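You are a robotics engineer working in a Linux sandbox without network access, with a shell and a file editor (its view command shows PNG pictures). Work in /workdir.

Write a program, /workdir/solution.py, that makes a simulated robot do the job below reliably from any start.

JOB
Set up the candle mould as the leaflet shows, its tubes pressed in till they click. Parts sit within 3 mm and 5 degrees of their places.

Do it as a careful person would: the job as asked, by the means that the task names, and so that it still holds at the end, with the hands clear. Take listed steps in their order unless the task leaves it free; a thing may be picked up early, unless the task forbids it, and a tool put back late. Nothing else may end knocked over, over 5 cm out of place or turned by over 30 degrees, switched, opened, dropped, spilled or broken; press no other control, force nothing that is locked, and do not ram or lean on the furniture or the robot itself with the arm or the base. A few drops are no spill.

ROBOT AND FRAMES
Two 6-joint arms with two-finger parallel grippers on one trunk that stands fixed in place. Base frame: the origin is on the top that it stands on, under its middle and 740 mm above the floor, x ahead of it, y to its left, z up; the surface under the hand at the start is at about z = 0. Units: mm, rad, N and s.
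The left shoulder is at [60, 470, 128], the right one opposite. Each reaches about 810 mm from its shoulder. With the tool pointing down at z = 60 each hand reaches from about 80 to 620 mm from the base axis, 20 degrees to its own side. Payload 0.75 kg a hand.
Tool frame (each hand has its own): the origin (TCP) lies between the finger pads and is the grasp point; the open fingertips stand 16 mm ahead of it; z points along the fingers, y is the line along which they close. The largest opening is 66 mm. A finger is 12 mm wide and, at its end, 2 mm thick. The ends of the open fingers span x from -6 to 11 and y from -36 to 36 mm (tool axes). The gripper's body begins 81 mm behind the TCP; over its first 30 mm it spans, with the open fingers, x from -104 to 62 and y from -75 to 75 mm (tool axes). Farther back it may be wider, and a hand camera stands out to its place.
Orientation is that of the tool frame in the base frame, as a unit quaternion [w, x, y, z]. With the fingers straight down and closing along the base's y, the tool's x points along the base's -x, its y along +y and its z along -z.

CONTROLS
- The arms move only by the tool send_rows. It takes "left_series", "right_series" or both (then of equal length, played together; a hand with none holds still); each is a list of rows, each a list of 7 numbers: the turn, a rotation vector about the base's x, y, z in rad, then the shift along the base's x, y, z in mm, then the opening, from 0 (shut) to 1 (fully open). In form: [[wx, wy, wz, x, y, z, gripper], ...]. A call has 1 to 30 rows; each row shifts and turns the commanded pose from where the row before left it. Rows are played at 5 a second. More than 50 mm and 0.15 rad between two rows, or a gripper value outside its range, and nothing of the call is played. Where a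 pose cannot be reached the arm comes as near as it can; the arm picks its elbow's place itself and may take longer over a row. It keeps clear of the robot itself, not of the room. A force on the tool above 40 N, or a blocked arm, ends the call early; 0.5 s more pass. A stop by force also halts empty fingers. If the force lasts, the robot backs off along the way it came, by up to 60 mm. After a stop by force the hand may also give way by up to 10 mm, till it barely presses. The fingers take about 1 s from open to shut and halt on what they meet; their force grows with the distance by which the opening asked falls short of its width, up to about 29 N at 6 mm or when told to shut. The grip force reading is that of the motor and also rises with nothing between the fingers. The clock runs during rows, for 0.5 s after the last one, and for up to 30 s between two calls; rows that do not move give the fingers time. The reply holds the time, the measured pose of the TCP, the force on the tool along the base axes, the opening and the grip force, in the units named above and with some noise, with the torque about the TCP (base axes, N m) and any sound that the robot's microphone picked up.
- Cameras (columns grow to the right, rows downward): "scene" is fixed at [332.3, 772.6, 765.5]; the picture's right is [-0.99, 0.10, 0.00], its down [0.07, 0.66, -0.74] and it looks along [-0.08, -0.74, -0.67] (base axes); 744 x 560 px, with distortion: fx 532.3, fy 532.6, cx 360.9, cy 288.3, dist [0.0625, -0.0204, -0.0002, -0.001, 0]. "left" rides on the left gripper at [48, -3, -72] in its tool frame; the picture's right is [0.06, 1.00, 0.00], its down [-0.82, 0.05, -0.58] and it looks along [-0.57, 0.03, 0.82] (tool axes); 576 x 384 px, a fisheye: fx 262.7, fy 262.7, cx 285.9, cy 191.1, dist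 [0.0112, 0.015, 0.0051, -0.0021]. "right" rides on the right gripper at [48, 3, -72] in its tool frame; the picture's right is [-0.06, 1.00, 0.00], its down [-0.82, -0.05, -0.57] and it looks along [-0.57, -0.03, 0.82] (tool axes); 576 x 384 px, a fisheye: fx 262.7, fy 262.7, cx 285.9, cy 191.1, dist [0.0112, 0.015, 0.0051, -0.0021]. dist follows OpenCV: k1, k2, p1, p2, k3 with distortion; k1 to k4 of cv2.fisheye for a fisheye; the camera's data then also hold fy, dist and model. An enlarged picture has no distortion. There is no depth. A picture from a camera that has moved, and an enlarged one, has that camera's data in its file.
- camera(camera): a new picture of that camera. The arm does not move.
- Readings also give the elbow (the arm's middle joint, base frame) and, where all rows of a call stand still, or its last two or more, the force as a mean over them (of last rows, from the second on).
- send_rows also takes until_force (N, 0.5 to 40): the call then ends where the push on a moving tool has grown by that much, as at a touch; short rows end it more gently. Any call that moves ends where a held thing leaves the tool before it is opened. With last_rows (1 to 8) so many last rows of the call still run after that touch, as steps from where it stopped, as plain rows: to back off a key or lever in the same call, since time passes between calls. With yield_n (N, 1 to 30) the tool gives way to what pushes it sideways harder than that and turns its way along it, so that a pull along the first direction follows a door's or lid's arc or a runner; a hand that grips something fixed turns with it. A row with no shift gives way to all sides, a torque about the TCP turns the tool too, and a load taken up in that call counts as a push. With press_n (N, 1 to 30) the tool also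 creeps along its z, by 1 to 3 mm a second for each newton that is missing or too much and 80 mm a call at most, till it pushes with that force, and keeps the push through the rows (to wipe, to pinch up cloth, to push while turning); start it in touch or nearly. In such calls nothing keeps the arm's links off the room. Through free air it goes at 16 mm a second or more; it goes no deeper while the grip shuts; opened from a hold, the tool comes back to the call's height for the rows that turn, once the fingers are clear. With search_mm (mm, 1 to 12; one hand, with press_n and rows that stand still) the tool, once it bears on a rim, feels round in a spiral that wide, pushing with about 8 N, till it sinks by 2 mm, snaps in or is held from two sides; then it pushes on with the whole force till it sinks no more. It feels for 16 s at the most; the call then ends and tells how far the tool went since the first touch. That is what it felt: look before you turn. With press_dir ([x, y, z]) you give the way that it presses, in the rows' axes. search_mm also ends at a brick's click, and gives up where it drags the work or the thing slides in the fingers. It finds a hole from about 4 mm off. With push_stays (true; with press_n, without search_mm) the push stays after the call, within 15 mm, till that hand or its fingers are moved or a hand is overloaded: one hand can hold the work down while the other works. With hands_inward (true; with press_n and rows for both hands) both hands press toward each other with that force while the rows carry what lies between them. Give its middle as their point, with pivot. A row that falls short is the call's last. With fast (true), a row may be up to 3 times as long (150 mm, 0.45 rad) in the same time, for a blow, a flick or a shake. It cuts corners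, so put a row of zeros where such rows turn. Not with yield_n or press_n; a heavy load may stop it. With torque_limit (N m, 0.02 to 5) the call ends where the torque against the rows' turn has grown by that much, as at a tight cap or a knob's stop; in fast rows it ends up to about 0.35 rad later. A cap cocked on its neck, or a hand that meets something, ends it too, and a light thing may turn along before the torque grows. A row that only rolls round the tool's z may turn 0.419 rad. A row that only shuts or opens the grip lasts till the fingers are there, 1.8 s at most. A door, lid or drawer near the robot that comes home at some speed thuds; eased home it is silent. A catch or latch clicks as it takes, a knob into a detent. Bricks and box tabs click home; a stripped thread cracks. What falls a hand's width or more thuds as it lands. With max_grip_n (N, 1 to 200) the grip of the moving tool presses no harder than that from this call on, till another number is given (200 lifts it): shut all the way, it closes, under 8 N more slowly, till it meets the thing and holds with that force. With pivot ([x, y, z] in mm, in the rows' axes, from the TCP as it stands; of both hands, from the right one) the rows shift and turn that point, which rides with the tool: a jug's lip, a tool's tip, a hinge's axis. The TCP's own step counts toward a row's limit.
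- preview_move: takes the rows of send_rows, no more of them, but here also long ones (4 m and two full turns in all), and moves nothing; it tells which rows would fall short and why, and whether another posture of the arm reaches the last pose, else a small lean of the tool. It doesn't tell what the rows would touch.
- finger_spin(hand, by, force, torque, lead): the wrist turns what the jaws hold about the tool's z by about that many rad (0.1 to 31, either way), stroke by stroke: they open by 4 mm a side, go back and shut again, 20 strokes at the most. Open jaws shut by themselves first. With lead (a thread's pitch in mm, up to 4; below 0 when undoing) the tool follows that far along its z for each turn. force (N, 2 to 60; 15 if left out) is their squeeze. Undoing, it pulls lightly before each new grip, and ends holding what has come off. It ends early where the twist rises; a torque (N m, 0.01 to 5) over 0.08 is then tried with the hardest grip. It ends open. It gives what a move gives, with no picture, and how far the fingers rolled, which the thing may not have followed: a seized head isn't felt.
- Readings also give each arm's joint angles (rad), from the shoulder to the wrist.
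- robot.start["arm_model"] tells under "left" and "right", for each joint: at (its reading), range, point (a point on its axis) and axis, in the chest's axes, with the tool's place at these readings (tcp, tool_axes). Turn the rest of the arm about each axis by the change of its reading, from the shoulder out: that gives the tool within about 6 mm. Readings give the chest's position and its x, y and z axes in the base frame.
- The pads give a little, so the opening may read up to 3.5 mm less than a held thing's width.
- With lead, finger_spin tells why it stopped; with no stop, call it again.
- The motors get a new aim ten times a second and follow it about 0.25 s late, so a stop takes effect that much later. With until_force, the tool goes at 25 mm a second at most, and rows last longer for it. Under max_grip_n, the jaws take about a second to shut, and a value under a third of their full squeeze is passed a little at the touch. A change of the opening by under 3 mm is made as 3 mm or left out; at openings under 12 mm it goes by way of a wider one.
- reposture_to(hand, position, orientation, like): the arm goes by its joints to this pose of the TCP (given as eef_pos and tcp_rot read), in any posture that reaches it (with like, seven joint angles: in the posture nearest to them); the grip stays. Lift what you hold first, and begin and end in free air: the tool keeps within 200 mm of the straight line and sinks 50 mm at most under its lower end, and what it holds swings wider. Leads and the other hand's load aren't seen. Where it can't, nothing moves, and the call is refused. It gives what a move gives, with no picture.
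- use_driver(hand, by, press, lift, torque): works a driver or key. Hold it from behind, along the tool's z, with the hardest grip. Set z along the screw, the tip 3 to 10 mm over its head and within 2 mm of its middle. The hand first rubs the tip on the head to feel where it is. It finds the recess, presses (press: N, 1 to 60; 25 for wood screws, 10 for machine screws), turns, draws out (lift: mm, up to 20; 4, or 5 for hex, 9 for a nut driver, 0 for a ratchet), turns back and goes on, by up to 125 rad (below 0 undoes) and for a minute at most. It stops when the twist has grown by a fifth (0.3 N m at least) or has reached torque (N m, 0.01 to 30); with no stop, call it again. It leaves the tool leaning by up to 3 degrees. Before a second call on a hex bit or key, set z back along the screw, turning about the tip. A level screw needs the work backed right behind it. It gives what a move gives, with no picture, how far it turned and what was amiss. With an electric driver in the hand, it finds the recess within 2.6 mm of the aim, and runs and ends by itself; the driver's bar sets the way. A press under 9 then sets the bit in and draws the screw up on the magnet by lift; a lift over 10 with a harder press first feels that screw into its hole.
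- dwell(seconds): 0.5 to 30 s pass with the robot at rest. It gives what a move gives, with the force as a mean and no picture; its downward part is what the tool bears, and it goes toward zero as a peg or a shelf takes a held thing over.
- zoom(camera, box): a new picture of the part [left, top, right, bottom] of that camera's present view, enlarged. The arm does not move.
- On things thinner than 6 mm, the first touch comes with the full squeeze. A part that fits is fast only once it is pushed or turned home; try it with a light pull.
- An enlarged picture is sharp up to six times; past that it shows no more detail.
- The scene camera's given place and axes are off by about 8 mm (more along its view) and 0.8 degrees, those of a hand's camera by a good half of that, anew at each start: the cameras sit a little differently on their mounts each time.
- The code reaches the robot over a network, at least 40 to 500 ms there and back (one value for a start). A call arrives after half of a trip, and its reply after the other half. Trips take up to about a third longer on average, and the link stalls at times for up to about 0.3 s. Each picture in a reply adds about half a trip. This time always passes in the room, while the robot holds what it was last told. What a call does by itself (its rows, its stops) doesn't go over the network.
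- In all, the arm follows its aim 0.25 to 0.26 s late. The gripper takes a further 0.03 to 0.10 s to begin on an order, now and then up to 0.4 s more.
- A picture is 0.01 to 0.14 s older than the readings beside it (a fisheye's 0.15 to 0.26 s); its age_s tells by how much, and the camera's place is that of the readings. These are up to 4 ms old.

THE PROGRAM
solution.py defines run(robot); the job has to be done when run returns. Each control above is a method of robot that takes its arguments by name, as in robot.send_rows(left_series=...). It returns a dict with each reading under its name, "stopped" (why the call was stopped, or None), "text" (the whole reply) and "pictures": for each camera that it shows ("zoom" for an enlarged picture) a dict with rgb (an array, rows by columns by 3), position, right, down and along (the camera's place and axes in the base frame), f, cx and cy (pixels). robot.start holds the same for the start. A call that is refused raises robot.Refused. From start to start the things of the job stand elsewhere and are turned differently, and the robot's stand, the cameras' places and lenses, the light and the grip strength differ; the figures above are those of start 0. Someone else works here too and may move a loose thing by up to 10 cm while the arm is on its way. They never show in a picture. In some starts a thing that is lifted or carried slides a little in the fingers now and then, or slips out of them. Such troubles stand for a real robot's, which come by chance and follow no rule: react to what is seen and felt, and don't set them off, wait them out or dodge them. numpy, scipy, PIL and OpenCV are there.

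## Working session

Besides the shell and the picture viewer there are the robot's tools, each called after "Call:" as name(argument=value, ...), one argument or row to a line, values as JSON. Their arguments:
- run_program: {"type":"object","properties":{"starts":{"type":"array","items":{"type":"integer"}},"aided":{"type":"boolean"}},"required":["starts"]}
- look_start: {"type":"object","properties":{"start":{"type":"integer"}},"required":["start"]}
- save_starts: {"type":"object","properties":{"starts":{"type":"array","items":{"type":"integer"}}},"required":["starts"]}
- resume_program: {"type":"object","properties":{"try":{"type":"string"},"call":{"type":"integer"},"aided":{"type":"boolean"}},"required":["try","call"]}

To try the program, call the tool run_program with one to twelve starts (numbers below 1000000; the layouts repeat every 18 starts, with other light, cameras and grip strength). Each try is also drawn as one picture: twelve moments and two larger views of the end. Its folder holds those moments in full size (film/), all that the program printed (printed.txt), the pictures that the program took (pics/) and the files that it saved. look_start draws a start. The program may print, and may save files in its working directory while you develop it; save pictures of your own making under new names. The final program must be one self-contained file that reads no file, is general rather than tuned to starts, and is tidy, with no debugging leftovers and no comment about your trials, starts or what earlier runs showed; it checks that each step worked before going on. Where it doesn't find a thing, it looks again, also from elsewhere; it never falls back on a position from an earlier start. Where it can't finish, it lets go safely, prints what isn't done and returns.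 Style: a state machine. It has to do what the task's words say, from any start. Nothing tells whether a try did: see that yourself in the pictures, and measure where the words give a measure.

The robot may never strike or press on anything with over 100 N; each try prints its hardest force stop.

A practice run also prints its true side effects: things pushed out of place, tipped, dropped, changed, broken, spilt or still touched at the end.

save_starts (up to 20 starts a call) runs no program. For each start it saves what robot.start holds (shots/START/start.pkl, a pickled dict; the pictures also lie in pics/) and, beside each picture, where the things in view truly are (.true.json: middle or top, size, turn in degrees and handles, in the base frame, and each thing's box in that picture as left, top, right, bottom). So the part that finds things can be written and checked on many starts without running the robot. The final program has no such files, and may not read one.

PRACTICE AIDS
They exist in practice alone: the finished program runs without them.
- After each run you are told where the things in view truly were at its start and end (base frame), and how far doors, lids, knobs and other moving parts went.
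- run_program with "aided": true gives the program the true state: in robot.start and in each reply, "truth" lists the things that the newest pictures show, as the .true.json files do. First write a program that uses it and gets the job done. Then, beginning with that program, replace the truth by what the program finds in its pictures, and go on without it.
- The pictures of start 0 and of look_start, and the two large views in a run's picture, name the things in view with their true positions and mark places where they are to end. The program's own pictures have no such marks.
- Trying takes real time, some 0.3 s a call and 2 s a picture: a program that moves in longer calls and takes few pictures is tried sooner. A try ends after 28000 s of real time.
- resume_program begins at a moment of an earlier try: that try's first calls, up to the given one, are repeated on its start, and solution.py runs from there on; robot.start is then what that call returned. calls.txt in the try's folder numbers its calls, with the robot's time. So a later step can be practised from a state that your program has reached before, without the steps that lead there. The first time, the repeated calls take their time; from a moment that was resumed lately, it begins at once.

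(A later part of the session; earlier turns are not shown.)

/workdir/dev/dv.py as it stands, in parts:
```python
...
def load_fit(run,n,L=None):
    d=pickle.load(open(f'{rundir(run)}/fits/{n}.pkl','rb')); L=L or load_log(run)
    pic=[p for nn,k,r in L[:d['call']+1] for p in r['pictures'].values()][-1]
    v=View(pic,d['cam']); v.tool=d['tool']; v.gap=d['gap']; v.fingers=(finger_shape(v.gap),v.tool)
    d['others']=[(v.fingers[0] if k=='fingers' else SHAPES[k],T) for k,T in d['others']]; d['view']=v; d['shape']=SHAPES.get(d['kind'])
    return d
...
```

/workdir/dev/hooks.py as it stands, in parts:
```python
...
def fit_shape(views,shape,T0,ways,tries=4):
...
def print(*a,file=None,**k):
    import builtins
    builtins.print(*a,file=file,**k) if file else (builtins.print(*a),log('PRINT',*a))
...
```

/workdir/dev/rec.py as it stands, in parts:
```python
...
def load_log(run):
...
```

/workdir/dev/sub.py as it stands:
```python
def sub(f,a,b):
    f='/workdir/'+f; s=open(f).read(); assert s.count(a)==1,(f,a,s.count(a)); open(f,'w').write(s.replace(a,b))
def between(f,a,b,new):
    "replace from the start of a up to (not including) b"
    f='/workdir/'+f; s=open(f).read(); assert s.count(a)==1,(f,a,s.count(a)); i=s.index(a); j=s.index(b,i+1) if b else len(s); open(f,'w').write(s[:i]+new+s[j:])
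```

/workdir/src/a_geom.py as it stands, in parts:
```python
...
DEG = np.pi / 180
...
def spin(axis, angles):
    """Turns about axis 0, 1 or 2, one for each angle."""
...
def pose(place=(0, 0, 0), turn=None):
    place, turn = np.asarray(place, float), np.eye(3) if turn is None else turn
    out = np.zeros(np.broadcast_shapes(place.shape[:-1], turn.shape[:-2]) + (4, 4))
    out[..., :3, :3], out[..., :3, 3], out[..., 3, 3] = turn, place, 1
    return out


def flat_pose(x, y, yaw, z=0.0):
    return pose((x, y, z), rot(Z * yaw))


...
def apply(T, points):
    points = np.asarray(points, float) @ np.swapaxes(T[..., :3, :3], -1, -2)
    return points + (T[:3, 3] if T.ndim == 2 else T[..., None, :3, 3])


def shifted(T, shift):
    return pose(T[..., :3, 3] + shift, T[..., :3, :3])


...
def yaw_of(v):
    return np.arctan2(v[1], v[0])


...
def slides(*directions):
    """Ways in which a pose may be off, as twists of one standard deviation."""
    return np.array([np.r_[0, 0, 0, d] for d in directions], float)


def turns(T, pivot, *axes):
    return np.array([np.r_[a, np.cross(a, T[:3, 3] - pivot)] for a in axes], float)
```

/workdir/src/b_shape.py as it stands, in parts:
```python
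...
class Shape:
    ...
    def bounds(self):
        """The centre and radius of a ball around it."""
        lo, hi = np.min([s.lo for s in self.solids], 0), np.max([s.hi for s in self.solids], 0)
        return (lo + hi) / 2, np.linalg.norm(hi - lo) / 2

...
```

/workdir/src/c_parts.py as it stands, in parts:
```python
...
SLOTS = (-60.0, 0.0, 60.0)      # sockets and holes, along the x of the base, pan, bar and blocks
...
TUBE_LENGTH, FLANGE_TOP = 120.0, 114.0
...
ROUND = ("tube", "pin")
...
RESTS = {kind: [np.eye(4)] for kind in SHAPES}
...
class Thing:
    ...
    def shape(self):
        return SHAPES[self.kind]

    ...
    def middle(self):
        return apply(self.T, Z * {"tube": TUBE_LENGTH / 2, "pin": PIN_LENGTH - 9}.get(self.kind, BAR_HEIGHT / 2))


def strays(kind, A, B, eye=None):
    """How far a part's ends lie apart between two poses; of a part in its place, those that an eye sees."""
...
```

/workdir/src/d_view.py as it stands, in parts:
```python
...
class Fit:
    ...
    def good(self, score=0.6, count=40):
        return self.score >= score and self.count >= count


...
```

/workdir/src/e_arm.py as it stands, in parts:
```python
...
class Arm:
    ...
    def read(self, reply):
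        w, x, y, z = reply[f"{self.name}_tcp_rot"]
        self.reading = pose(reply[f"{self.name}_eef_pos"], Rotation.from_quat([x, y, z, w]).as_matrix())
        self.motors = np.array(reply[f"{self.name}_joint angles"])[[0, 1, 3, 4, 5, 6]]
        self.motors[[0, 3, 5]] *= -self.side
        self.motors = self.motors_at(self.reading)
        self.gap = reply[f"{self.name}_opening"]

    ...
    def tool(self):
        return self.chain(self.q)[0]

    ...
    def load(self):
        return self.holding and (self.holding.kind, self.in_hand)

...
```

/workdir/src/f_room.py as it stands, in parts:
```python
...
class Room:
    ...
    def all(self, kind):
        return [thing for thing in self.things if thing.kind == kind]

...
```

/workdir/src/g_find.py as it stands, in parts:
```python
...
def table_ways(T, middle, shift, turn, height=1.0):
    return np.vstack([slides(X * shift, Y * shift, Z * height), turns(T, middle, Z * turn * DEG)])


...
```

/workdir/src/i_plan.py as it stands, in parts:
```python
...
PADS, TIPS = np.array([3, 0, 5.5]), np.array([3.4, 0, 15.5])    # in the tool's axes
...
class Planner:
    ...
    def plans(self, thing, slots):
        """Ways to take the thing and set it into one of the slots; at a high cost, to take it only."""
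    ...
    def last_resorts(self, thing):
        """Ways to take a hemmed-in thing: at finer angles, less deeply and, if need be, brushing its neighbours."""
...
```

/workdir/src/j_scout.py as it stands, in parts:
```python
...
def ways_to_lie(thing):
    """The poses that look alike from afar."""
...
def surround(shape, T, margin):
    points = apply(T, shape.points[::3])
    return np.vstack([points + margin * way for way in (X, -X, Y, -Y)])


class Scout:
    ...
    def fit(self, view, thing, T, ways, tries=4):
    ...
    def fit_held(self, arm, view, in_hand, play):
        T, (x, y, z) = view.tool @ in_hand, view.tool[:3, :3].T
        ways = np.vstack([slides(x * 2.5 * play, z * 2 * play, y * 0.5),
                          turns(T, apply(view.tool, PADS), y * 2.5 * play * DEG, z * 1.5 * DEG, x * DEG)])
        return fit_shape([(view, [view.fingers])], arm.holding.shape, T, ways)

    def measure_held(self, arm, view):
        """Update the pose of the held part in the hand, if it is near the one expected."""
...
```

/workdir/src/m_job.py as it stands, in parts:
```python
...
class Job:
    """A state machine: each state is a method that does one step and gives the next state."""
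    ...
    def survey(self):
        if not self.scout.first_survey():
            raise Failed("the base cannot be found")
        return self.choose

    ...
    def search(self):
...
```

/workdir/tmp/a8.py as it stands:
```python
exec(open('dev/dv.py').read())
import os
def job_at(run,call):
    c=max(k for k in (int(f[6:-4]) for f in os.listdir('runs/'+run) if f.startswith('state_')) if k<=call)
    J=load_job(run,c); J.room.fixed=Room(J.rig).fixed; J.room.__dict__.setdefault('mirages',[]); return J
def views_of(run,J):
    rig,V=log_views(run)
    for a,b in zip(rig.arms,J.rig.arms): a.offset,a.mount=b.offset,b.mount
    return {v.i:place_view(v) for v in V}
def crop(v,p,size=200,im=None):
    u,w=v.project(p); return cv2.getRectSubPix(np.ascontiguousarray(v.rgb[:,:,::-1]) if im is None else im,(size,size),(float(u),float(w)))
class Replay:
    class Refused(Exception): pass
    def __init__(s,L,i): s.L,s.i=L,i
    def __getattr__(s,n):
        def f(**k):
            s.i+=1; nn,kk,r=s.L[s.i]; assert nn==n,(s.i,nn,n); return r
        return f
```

View /workdir/tmp/m1.png

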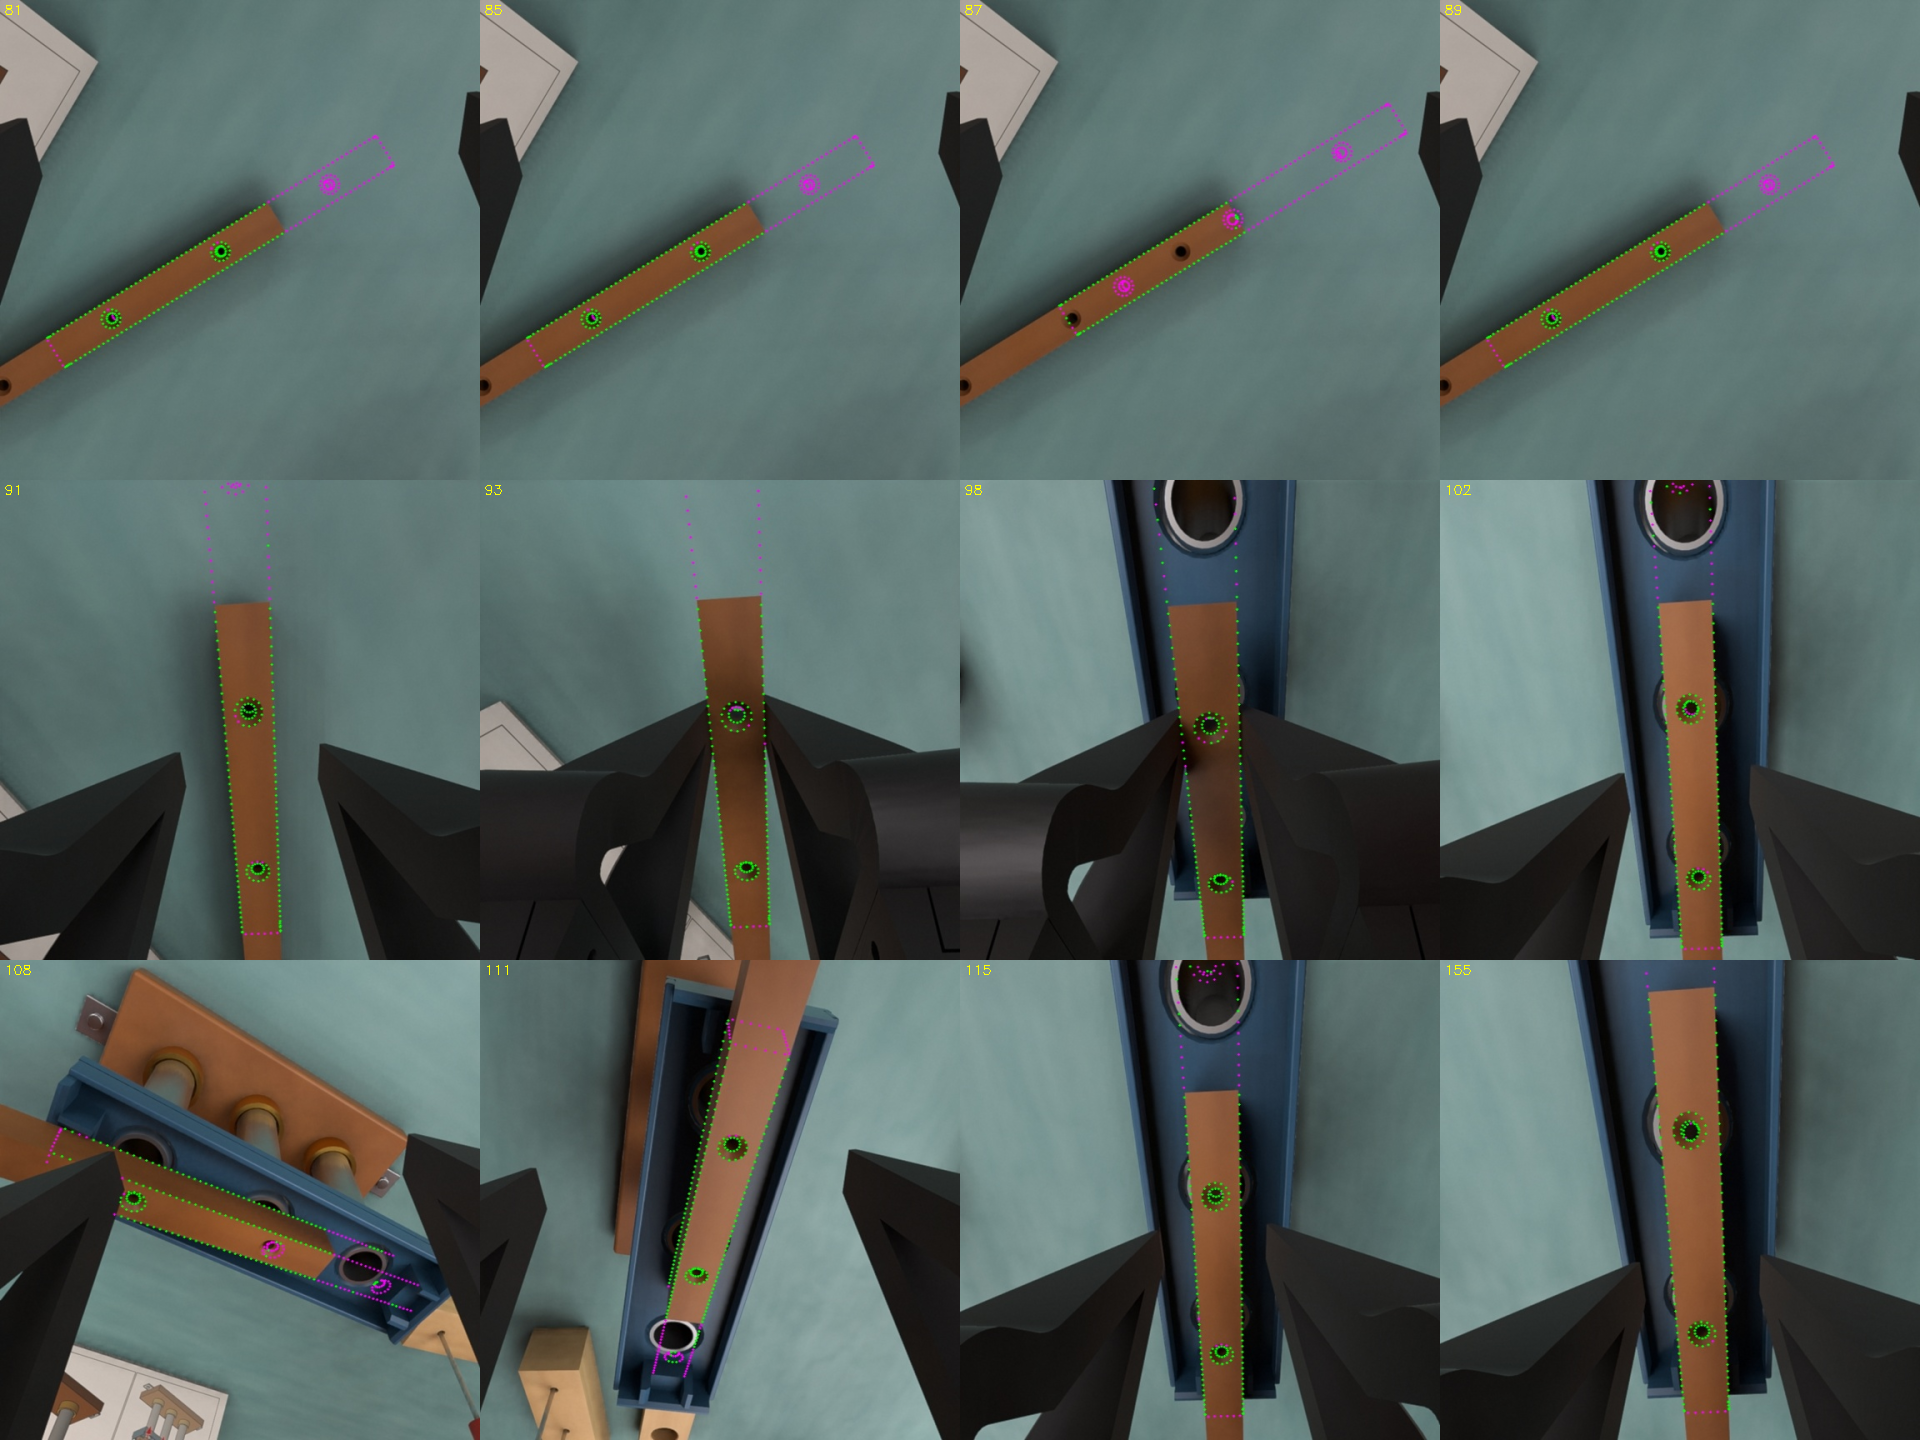

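```bash
cd /workdir && cat > tmp/c7.py <<'E'
exec(open('tmp/a8.py').read())
def held(run,n,L):
    d=load_fit(run,n,L); v=d['view']; out=[]
    for s in SLOTS:
        T=d['T']@pose(X*s); x,y,z=v.tool[:3,:3].T
        ways=np.vstack([slides(x*2.5,z*2,y*0.5),turns(T,apply(v.tool,PADS),y*2.5*DEG,z*1.5*DEG,x*DEG)])
        f=fit_shape([(v,[v.fingers])],d['shape'],T,ways); out.append(f'{f.score:.2f} n{f.count} m{f.merit:.2f} e{f.evidence:.0f}')
    print(run,n,d['kind'],' | '.join(out))
run='036_start137'; L=load_log(run)
for n in (93,117,157,181,209,211,215): held(run,n,L)
d=load_fit(run,81,L); v=d['view']; th=Thing('bar',d['T0']); along=th.T[:3,0]
for slide in (0,-15,15,-30,30,-45,45,-60,60):
    fs=[fit_shape([(v,d['others'])],th.shape,T,table_ways(T,th.middle+slide*along,3.5,4,2)) for T in shifted(np.array(ways_to_lie(th)),slide*along*(1,1,0))]
    print(slide,[f'{f.score:.2f} n{f.count} e{f.evidence:.0f}' for f in fs])
import re
for run in ('036_start135','036_start139','036_start140','036_start141','035_start132','035_start133','035_start136'):
    L=load_log(run); lines=open(f'runs/{run}/out.txt').read().split('\n')
    for a,b in zip(lines,lines[1:]):
        m=re.search(r'fit(\d+) measure_held (pan|bar)',b)
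        if '>> carry' in a and m: held(run,int(m[1]),L)
E
python3 tmp/c7.py
```

```text
036_start137 93 bar 0.69 n108 m0.47 e29 | 0.83 n183 m0.62 e77 | 0.96 n180 m0.70 e90
036_start137 117 bar 0.76 n109 m0.47 e30 | 0.85 n184 m0.59 e72 | 0.94 n178 m0.67 e83
036_start137 157 bar 0.90 n185 m0.66 e85 | 0.86 n172 m0.62 e72 | 0.85 n95 m0.53 e31
036_start137 181 bar 0.90 n182 m0.66 e83 | 0.75 n206 m0.54 e70 | 0.68 n124 m0.43 e28
036_start137 209 bar 0.94 n168 m0.66 e77 | 0.68 n237 m0.48 e67 | 0.43 n228 m0.30 e22
036_start137 211 bar 0.85 n178 m0.61 e72 | 0.94 n168 m0.66 e77 | 0.90 n92 m0.54 e31
036_start137 215 bar 0.89 n96 m0.53 e31 | 0.94 n171 m0.63 e74 | 0.87 n180 m0.59 e70
0 ['0.60 n275 e71', '0.59 n216 e23']
-15 ['0.34 n274 e20', '0.55 n216 e16']
15 ['0.60 n275 e81', '0.65 n216 e29']
-30 ['0.30 n273 e11', '0.48 n216 e4']
30 ['0.47 n271 e51', '0.80 n213 e43']
-45 ['0.36 n250 e24', '0.38 n205 e-6']
45 ['0.50 n259 e56', '0.84 n208 e56']
-60 ['0.28 n246 e-1', '0.31 n184 e-10']
60 ['0.95 n210 e111', '0.96 n179 e58']
036_start135 65 pan 0.77 n358 m0.51 e110 | 0.93 n533 m0.65 e242 | 0.61 n600 m0.44 e143
036_start135 79 bar 0.91 n109 m0.59 e43 | 0.96 n185 m0.70 e92 | 0.82 n181 m0.59 e70
036_start139 69 pan 0.79 n371 m0.55 e130 | 0.94 n544 m0.69 e267 | 0.65 n590 m0.48 e165
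036_start139 87 bar 0.87 n123 m0.61 e50 | 0.93 n198 m0.69 e97 | 0.79 n189 m0.58 e71
036_start140 72 pan 0.78 n379 m0.54 e128 | 0.92 n552 m0.66 e252 | 0.62 n596 m0.45 e151
036_start140 88 pan 0.79 n381 m0.54 e130 | 0.94 n553 m0.67 e260 | 0.62 n599 m0.45 e151
036_start140 102 bar 0.79 n187 m0.57 e69 | 0.94 n201 m0.69 e99 | 0.89 n122 m0.61 e50
036_start141 62 pan 0.78 n358 m0.49 e103 | 0.95 n532 m0.62 e223 | 0.64 n589 m0.42 e129
036_start141 76 bar 0.90 n124 m0.54 e42 | 0.97 n199 m0.66 e91 | 0.80 n187 m0.53 e62
035_start132 69 pan 0.61 n589 m0.45 e149 | 0.92 n527 m0.68 e252 | 0.77 n348 m0.54 e117
035_start132 76 pan 0.63 n589 m0.48 e163 | 0.95 n524 m0.71 e269 | 0.78 n347 m0.56 e123
035_start132 90 bar 0.87 n245 m0.67 e116 | 0.98 n186 m0.73 e98 | 0.92 n111 m0.64 e48
035_start133 63 pan 0.76 n360 m0.55 e125 | 0.92 n541 m0.70 e270 | 0.65 n578 m0.50 e172
035_start133 77 bar 0.94 n104 m0.65 e46 | 1.00 n176 m0.76 e99 | 0.78 n195 m0.59 e77
035_start136 54 pan 0.65 n555 m0.45 e136 | 0.91 n551 m0.63 e236 | 0.74 n372 m0.48 e103
035_start136 68 bar 0.91 n107 m0.57 e40 | 0.98 n183 m0.69 e89 | 0.83 n186 m0.58 e70
```

```bash
cd /workdir && cat > tmp/e2.py <<'E'
import sys; sys.path.insert(0,'dev')
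from sub import *
between('src/j_scout.py','''            view, fits = self.rig.view(arm, surround(thing.shape, thing.T, 24)), []''','''            if best.good(0.6):
                thing.T, thing.sure''','''            view = self.rig.view(arm, surround(thing.shape, thing.T, 24))
            best = max((self.fit(view, thing, T, table_ways(T, Thing(thing.kind, T).middle, 3.5, 4, 2))
                        for T in ways_to_lie(thing)), key=lambda fit: fit.evidence)
''')
between('src/j_scout.py','''def ways_to_lie(thing):''','''def surround(''','''def ways_to_lie(thing):
    """The poses that look alike from afar: turned over, or slid along its length."""
    if thing.kind in ROUND and abs(thing.T[2, 2]) > 0.9:
        up = flat_pose(*thing.middle[:2], 0)
        return [thing.T] if thing.kind == "pin" else [up, up @ pose(Z * TUBE_LENGTH, spin(0, np.pi))]
    centre = apply(thing.T, thing.shape.bounds()[0])
    frame = flat_pose(*centre[:2], yaw_of(thing.T[:3, 2 if thing.kind in ROUND else 0]))
    farthest = 30 if thing.kind in ROUND else 60
    return [frame @ pose(X * slide) @ rest for slide in range(-farthest, farthest + 1, 15) for rest in RESTS[thing.kind]]


''')
between('src/j_scout.py','''    def measure_held(self, arm, view):''','''        if fit.good(0.68):
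            arm.in_hand''','''    def measure_held(self, arm, view):
        """Update the pose of the held part in the hand, if it is near the one expected."""
        fit = self.fit_held(arm, view, arm.in_hand, 1)
        if not fit.good(0.8):
            fit = max(fit, self.fit_held(arm, view, arm.in_hand, 2.5), key=lambda f: f.merit)
''')
between('src/j_scout.py','''        shape = arm.holding.shape
        if self.measure_held(arm, self.rig.view''','''        swings = pose(PADS''','''        shape = arm.holding.shape
        view = self.rig.view(arm, surround(shape, arm.carried, 12))
        if arm.holding.kind not in ROUND:   # its holes make it look much the same when it is off by one of them
            merits = {slot: self.fit_held(arm, view, arm.in_hand @ pose(X * slot), 1).merit for slot in SLOTS}
            if max(merits.values()) > max(merits[0] + 0.02, 0.55):
                arm.in_hand = arm.in_hand @ pose(X * max(merits, key=merits.get))
        if self.measure_held(arm, view):
            return True
''')
E
python3 tmp/e2.py; grep -n "ways_to_lie" src/*.py; cat > tmp/c8.py <<'E'
exec(open('tmp/a8.py').read())
import re
for run in sys.argv[1:]:
    L=load_log(run); calls={}
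    for l in open(f'runs/{run}/out.txt'):
        m=re.match(r'\[(\d+)\]\s+fit(\d+) examine',l)
        if m: calls.setdefault(m[1],[]).append(int(m[2]))
    for c,ns in calls.items():
        d=load_fit(run,ns[0],L); v=d['view']; th=Thing(d['kind'],d['T0']); t0=time.time()
        fs=[fit_shape([(v,d['others'])],th.shape,T,table_ways(T,Thing(th.kind,T).middle,3.5,4,2)) for T in ways_to_lie(th)]
        fs.sort(key=lambda f:-f.evidence); b=fs[0]
        old=[pickle.load(open(f'runs/{run}/fits/{n}.pkl','rb'))['T'] for n in ns]
        rival=next((f for f in fs if strays(th.kind,f.T,b.T)>4 or abs(f.T[2,2]-b.T[2,2])>.3),None)
        print(run,c,th.kind,f'{b.score:.2f} e{b.evidence:.0f}','rival',rival and f'{rival.score:.2f} e{rival.evidence:.0f}','off old',round(min(strays(th.kind,b.T,T) for T in old),1),f'{time.time()-t0:.1f}s',flush=True)
E
export OMP_NUM_THREADS=1 OPENBLAS_NUM_THREADS=1; python3 tmp/c8.py 036_start135 036_start137 036_start140 034_start127 > tmp/c8a.txt & python3 tmp/c8.py 036_start141 035_start132 035_start138 036_start144 036_start147 > tmp/c8b.txt; wait; cat tmp/c8a.txt tmp/c8b.txt | cut -c5-
```

```text
src/j_scout.py:13:def ways_to_lie(thing):
src/j_scout.py:158:                        for T in ways_to_lie(thing)), key=lambda fit: fit.evidence)
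start135 47 tube 0.82 e70 rival 0.62 e36 off old 0.0 1.8s
start135 49 tube 0.82 e66 rival 0.58 e31 off old 0.0 1.8s
start135 51 tube 0.79 e56 rival 0.57 e22 off old 0.0 1.8s
start135 113 tube 0.82 e64 rival 0.59 e27 off old 0.0 1.8s
start135 230 pan 0.92 e337 rival 0.66 e150 off old 0.0 4.6s
start135 260 bar 0.96 e160 rival 0.72 e88 off old 0.0 3.0s
start137 46 tube 0.75 e59 rival 0.49 e18 off old 0.0 1.4s
start137 48 tube 0.80 e66 rival 0.53 e19 off old 0.0 1.1s
start137 50 tube 1.00 e61 rival 1.00 e12 off old 0.0 0.3s
start137 189 pan 0.87 e346 rival 0.63 e181 off old 0.0 4.3s
start137 220 bar 0.96 e166 rival 0.80 e95 off old 0.0 3.2s
start137 232 bar 0.95 e111 rival 0.60 e81 off old 44.1 3.2s
start140 47 tube 0.91 e80 rival 0.63 e39 off old 0.0 1.8s
start140 49 tube 0.78 e61 rival 0.62 e34 off old 0.0 1.8s
start140 51 tube 0.84 e71 rival 0.58 e32 off old 0.0 1.8s
start140 142 tube 0.89 e80 rival 0.65 e41 off old 0.0 1.7s
start140 168 tube 0.87 e79 rival 0.61 e36 off old 0.0 1.8s
start140 213 pan 0.88 e323 rival 0.56 e130 off old 0.0 4.9s
start140 239 pan 0.86 e273 rival 0.56 e127 off old 0.0 4.3s
start140 268 bar 0.94 e153 rival 0.83 e93 off old 0.0 2.7s
start127 45 tube 0.86 e55 rival 0.60 e19 off old 0.0 1.7s
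start127 48 tube 0.68 e40 rival 0.43 e11 off old 0.0 1.3s
start127 50 tube 0.83 e67 rival 0.60 e31 off old 0.0 1.4s
start127 109 tube 0.85 e59 rival 0.64 e24 off old 8.2 1.1s
start127 111 tube 0.87 e72 rival 0.59 e37 off old 8.5 1.2s
start127 123 tube 0.71 e43 rival 0.48 e14 off old 19.6 1.3s
start127 125 tube 0.91 e70 rival 0.64 e26 off old 19.7 1.2s
start127 129 tube 0.57 e4 rival 0.45 e3 off old 37.6 1.1s
start127 131 tube 0.92 e56 rival 0.68 e15 off old 42.2 1.1s
start127 135 tube 0.60 e10 rival 0.52 e7 off old 32.8 1.2s
start127 137 tube 0.59 e16 rival 0.66 e16 off old 34.3 1.3s
start127 183 tube 0.84 e66 rival 0.61 e34 off old 0.0 1.1s
start127 185 tube 0.85 e66 rival 0.60 e34 off old 0.0 1.1s
start127 187 tube 0.84 e66 rival 0.60 e33 off old 0.0 1.1s
start127 189 tube 0.83 e64 rival 0.58 e31 off old 0.0 1.1s
start127 191 tube 0.84 e66 rival 0.60 e33 off old 0.0 1.1s
start127 193 tube 0.84 e65 rival 0.63 e35 off old 0.0 1.1s
start127 195 tube 0.84 e64 rival 0.60 e33 off old 0.0 1.1s
start127 197 tube 0.84 e65 rival 0.61 e35 off old 0.0 1.4s
start127 199 tube 0.86 e67 rival 0.62 e34 off old 0.0 1.6s
start127 201 tube 0.87 e67 rival 0.60 e33 off old 0.0 1.3s
start127 203 tube 0.85 e65 rival 0.62 e34 off old 0.0 1.1s
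start141 47 tube 0.83 e73 rival 0.63 e34 off old 0.0 1.7s
start141 49 tube 0.89 e85 rival 0.66 e41 off old 0.0 1.6s
start141 51 tube 0.83 e75 rival 0.63 e43 off old 0.0 1.7s
start141 150 tube 0.85 e78 rival 0.65 e45 off old 0.0 1.7s
start141 161 tube 0.84 e69 rival 0.60 e34 off old 0.1 1.7s
start141 197 pan 0.89 e288 rival 0.73 e141 off old 0.0 4.3s
start141 225 bar 0.98 e148 rival 0.72 e81 off old 0.0 2.5s
start132 47 tube 0.79 e62 rival 0.58 e30 off old 0.0 1.6s
start132 51 tube 0.98 e58 rival 1.00 e11 off old 0.0 0.3s
start132 53 tube 0.76 e50 rival 0.51 e15 off old 0.0 1.6s
start132 142 tube 1.00 e58 rival 1.00 e11 off old 0.0 0.3s
start132 244 pan 0.92 e389 rival 0.69 e220 off old 0.0 4.2s
start132 286 bar 0.97 e170 rival 0.69 e92 off old 0.0 2.9s
start138 47 tube 0.78 e52 rival 0.54 e28 off old 0.0 1.8s
start138 51 tube 0.73 e46 rival 0.54 e27 off old 0.0 1.8s
start138 53 tube 0.81 e68 rival 0.60 e39 off old 0.1 1.8s
start138 218 pan 0.85 e291 rival 0.63 e143 off old 0.0 4.7s
start138 246 bar 0.93 e143 rival 0.82 e84 off old 0.0 2.9s
start138 257 bar 0.94 e146 rival 0.78 e83 off old 0.0 2.1s
start144 45 tube 0.83 e76 rival 0.63 e43 off old 0.0 1.2s
start144 49 tube 0.78 e42 rival 0.54 e19 off old 0.0 1.5s
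start144 52 tube 0.72 e60 rival 0.49 e24 off old 0.0 1.7s
start144 65 tube 0.75 e48 rival 0.59 e26 off old 0.0 1.3s
start144 210 pan 0.91 e312 rival 0.64 e143 off old 0.0 4.5s
start144 241 bar 0.96 e151 rival 0.74 e83 off old 0.0 3.0s
start147 47 tube 0.82 e58 rival 0.55 e24 off old 0.0 1.8s
start147 49 tube 0.78 e51 rival 0.54 e20 off old 0.0 1.7s
start147 51 tube 0.60 e28 rival 0.51 e12 off old 2.5 1.6s
start147 63 tube 0.85 e67 rival 0.60 e37 off old 0.0 1.2s
start147 184 pan 0.85 e307 rival 0.64 e154 off old 0.0 3.2s
start147 222 bar 0.98 e157 rival 0.71 e87 off old 0.0 2.0s
```

```bash
cd /workdir && for r in 036_start135 036_start137 036_start139 036_start141 036_start144 036_start147 035_start138; do echo == $r; grep -B3 -A14 "not under the hand" runs/$r/out.txt | grep ">> take\|measure\|PRINT" | cut -c1-130; done; grep -h "fit.* examine" runs/036_start147/out.txt | head -16
```

```text
== 036_start135
[100] >> take 289s c1 ('right', 'tube', array([233.,  49.,  18.]), -60.0, np.float64(5.6), np.float64(45.9))
[106]    fit29 measure tube 0.00 n0 m-inf [0. 0. 0. 0. 0. 0.]
[106]    fit30 measure tube 0.16 n225 m0.04 [ -0.1   0.1   2.4 -16.4  17.   -3.3]
[106] PRINT take: the tube is not under the hand
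[113] >> take 336s c1 ('right', 'tube', array([179.,  66.,  18.]), -60.0, np.float64(6.6), np.float64(45.9))
[120]    fit33 measure tube 0.91 n232 m0.56 [ 0.3 -0.3  0.3 -2.4 -2.  -0.8]
[122]    fit34 measure tube 0.89 n230 m0.55 [ 0.  -0.  -0.   0.2 -0.2 -0.1]
[132]    fit35 measure_held tube 0.91 n226 m0.59 [ 0.  -0.1  0.2  0.   0.4  0.2]
== 036_start137
[220] >> take 572s c3 ('right', 'bar', array([ 409., -192.,   11.]), 0.0, np.float64(9.0), np.float64(36.1))
[226]    fit79 measure bar 0.00 n0 m-inf [0. 0. 0. 0. 0. 0.]
[226]    fit80 measure bar 0.00 n0 m-inf [0. 0. 0. 0. 0. 0.]
[226] PRINT take: the bar is not under the hand
== 036_start139
[230] >> take 589s c3 ('right', 'bar', array([ 370., -285.,   11.]), 0.0, np.float64(9.0), np.float64(36.1))
[235]    fit81 measure bar 0.00 n0 m-inf [0. 0. 0. 0. 0. 0.]
[235]    fit82 measure bar 0.00 n0 m-inf [0. 0. 0. 0. 0. 0.]
[235] PRINT take: the bar is not under the hand
[241] >> take 616s c3 ('right', 'bar', array([ 444., -333.,   11.]), 0.0, np.float64(9.0), np.float64(36.1))
[246]    fit85 measure bar 0.97 n222 m0.75 [ 0.  -0.1 -0.  -0.7 -0.3 -1.1]
[248]    fit86 measure bar 0.97 n217 m0.73 [-0.  -0.   0.   0.4 -0.2 -0.2]
[253]    fit87 measure_held bar 0.93 n198 m0.69 [ 0.2 -0.4 -0.1  0.4  0.1 -0.4]
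== 036_start141
[150] >> take 428s c2 ('left', 'tube', array([203., 235.,  16.]), 0.0, np.float64(10.1), np.float64(45.9))
[155]    fit42 measure tube 0.20 n233 m0.10 [ 0.3  0.   0.4 -1.7  3.2  0.6]
[155]    fit43 measure tube 0.29 n230 m0.15 [ -2.4  -0.3   2.5 -13.8   6.5   3.3]
[155] PRINT take: the tube is not under the hand
[161] >> take 456s c2 ('left', 'tube', array([185., 286.,  16.]), 0.0, np.float64(10.0), np.float64(45.9))
[166]    fit46 measure tube 0.92 n235 m0.66 [ 0.3  0.  -0.2  0.5  0.3 -0.2]
[168]    fit47 measure tube 0.92 n230 m0.65 [ 0.   0.  -0.   0.2 -0.1 -0.2]
[173]    fit48 measure_held tube 0.94 n227 m0.69 [-0.   0.  -0.2  0.1  0.7  0.1]
== 036_start144
[52] >> take 121s c0 ('left', 'tube', array([253., 136.,  17.]), 0.0, np.float64(33.0), np.float64(32.9))
[58]    fit23 measure tube 0.00 n0 m-inf [0. 0. 0. 0. 0. 0.]
[58]    fit24 measure tube 0.13 n153 m0.06 [ -0.3  -0.1   0.1 -11.6   4.7   4.7]
[58] PRINT take: the tube is not under the hand
== 036_start147
[51] >> take 138s c0 ('right', 'tube', array([153., 166.,  16.]), -60.0, np.float64(6.1), np.float64(45.9))
[57]    fit23 measure tube 0.00 n0 m-inf [0. 0. 0. 0. 0. 0.]
[57]    fit24 measure tube 0.10 n230 m0.02 [-0.7 -0.3 -4.6 19.  11.4  1. ]
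[57] PRINT take: the tube is not under the hand
[63] >> take 202s c0 ('right', 'tube', array([155., 238.,  16.]), -60.0, np.float64(8.2), np.float64(45.9))
[70]    fit27 measure tube 0.92 n228 m0.60 [ 0.2  0.   0.1  2.7  1.4 -1. ]
[72]    fit28 measure tube 0.95 n224 m0.62 [ 0.1  0.   0.  -0.   0.1  0.5]
[77]    fit29 measure_held tube 0.96 n208 m0.67 [-0.3 -0.2  0.6 -1.1 -0.4 -0.6]
== 035_start138
[246] >> take 539s c3 ('right', 'bar', array([ 358., -294.,    9.]), 0.0, np.float64(9.3), np.float64(36.1))
[251]    fit85 measure bar 0.00 n0 m-inf [0. 0. 0. 0. 0. 0.]
[251]    fit86 measure bar 0.15 n186 m0.08 [ 0.   0.  14.4  0.3  6.7 -0.5]
[251] PRINT take: the bar is not under the hand
[257] >> take 560s c3 ('right', 'bar', array([ 310., -331.,   10.]), 0.0, np.float64(9.2), np.float64(36.1))
[262]    fit89 measure bar 0.97 n250 m0.73 [ 0.5 -0.1  0.1  0.3  0.   0.5]
[264]    fit90 measure bar 0.96 n187 m0.68 [-0.1  0.   0.   0.1  0.  -0.4]
[274]    fit91 measure_held bar 0.95 n239 m0.68 [ 0.3 -0.8  0.3  0.2 -0.2 -0.5]
[47]    fit1 examine tube 0.55 n211 m0.31 [ 0.   0.  -1.  -1.2 -0.5  0.9]
[47]    fit2 examine tube 0.82 n211 m0.48 [ 0.  -0.  -1.  -0.   1.5  0.8]
[49]    fit3 examine tube 0.78 n212 m0.44 [ 0.   0.  -0.8 -3.3 -0.2  0.7]
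[49]    fit4 examine tube 0.54 n209 m0.30 [-0.  -0.  -0.8 -2.  -1.7  0.9]
[49]    fit5 examine tube 0.78 n212 m0.42 [-0.  -0.  -0.8  8.6  1.1  0.7]
[49]    fit6 examine tube 0.49 n209 m0.23 [-0.   0.  -1.2 10.2 -3.   0.8]
[49]    fit7 examine tube 0.52 n209 m0.19 [-0.   0.  -0.8 -4.8 -2.3 -6.5]
[49]    fit8 examine tube 0.39 n211 m0.13 [ 0.   0.  -1.  -5.1 -4.3 -5.2]
[49]    fit9 examine tube 0.33 n212 m0.15 [-0.  -0.  -0.1  7.7  3.   0.5]
[49]    fit10 examine tube 0.46 n209 m0.16 [ 0.   0.  -0.9 10.5 -2.3 -6.8]
[49]    fit11 examine tube 0.38 n207 m0.13 [ 0.  -0.  -0.9 -6.7 -2.6 -6.2]
[49]    fit12 examine tube 0.29 n213 m0.10 [ 0.   0.  -0.9 -4.7 -4.3 -5.9]
[51]    fit13 examine tube 0.43 n211 m0.25 [-0.  -0.  -1.7  0.  -2.1  4.8]
[51]    fit14 examine tube 0.61 n209 m0.33 [-0.   0.  -3.   0.  -0.8  4. ]
[51]    fit15 examine tube 0.39 n211 m0.21 [ 0.   0.  -1.5 -2.1  1.7 -1.4]
[51]    fit16 examine tube 0.61 n209 m0.30 [-0.  -0.  -1.6 -5.8  9.6  3.9]
```

```bash
cd /workdir && cat > tmp/c9.py <<'E'
exec(open('tmp/a8.py').read())
import tracemalloc
run=sys.argv[1]; L=load_log(run)[:60]
class Rp(Replay):
    start=L[0][2]
tracemalloc.start(); t0=time.process_time()
J=Job(Rp(L,0))
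for name in ('find','calibrate'):
    def wrap_(f,name):
        def g(*a,**k):
            r=f(*a,**k)
            if name=='find' or len(J.scout.calibration.sightings)==1: print(name,[round(x/1e6) for x in tracemalloc.get_traced_memory()]); tracemalloc.reset_peak()
            return r
        return g
    setattr(J.scout,name,wrap_(getattr(J.scout,name),name))
J.survey(); print('survey',[round(x/1e6) for x in tracemalloc.get_traced_memory()],round(time.process_time()-t0)); tracemalloc.reset_peak()
print([(t.kind,*t.middle[:2].round(1).tolist()) for t in J.room.things])
t=J.room.all('tube')[0]
J.planner.plans(t,SLOTS); print('plans',[round(x/1e6) for x in tracemalloc.get_traced_memory()]); tracemalloc.reset_peak()
J.planner.last_resorts(t); print('last',[round(x/1e6) for x in tracemalloc.get_traced_memory()]); tracemalloc.reset_peak()
E
python3 tmp/c9.py 036_start135; grep -n "colour_shares\|lighten\|\.sights" src/*.py
```

```text
calibrate [8, 65]
find [244, 344]
survey [20, 244] 43
[('base', 312.0, -49.7), ('leaflet', 715.4, -123.8), ('pin block', 495.2, 124.1), ('pin', 526.0, 175.6), ('pin', 497.3, 122.5), ('pin', 468.9, 69.3), ('tube block', 282.2, 221.2), ('pan', 168.0, -116.4), ('bar', 305.6, -361.6), ('tube', 161.5, 140.0), ('tube', 371.5, 175.0), ('tube', 231.5, 45.5)]
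plans [20, 73]
last [20, 343]
src/d_view.py:52:        self.lighten()
src/d_view.py:54:    def lighten(self):
src/g_find.py:71:def colour_shares(view):
src/g_find.py:96:        self.sights = {}
src/g_find.py:104:            self.planes, self.sights = {}, {}
src/g_find.py:107:        if z not in self.sights:
src/g_find.py:109:            self.sights[z] = [(view.project(points).astype(np.float32),
src/g_find.py:114:            for view, free, (pixels, steep) in zip(self.views, self.free, self.sights[z]):
src/g_find.py:116:                total, weights = total + weight * sample(colour_shares(view)[colour], pixels), weights + weight
src/g_find.py:125:            total = total + sample(free, pixels / 2 - 0.25) * sample(colour_shares(view)[colour], pixels)
src/g_find.py:186:            shares.append(sample(colour_shares(view)[colour], view.project(points[seen])).mean())
src/h_calib.py:49:            view.lighten()
src/j_scout.py:84:            view.lighten()
```

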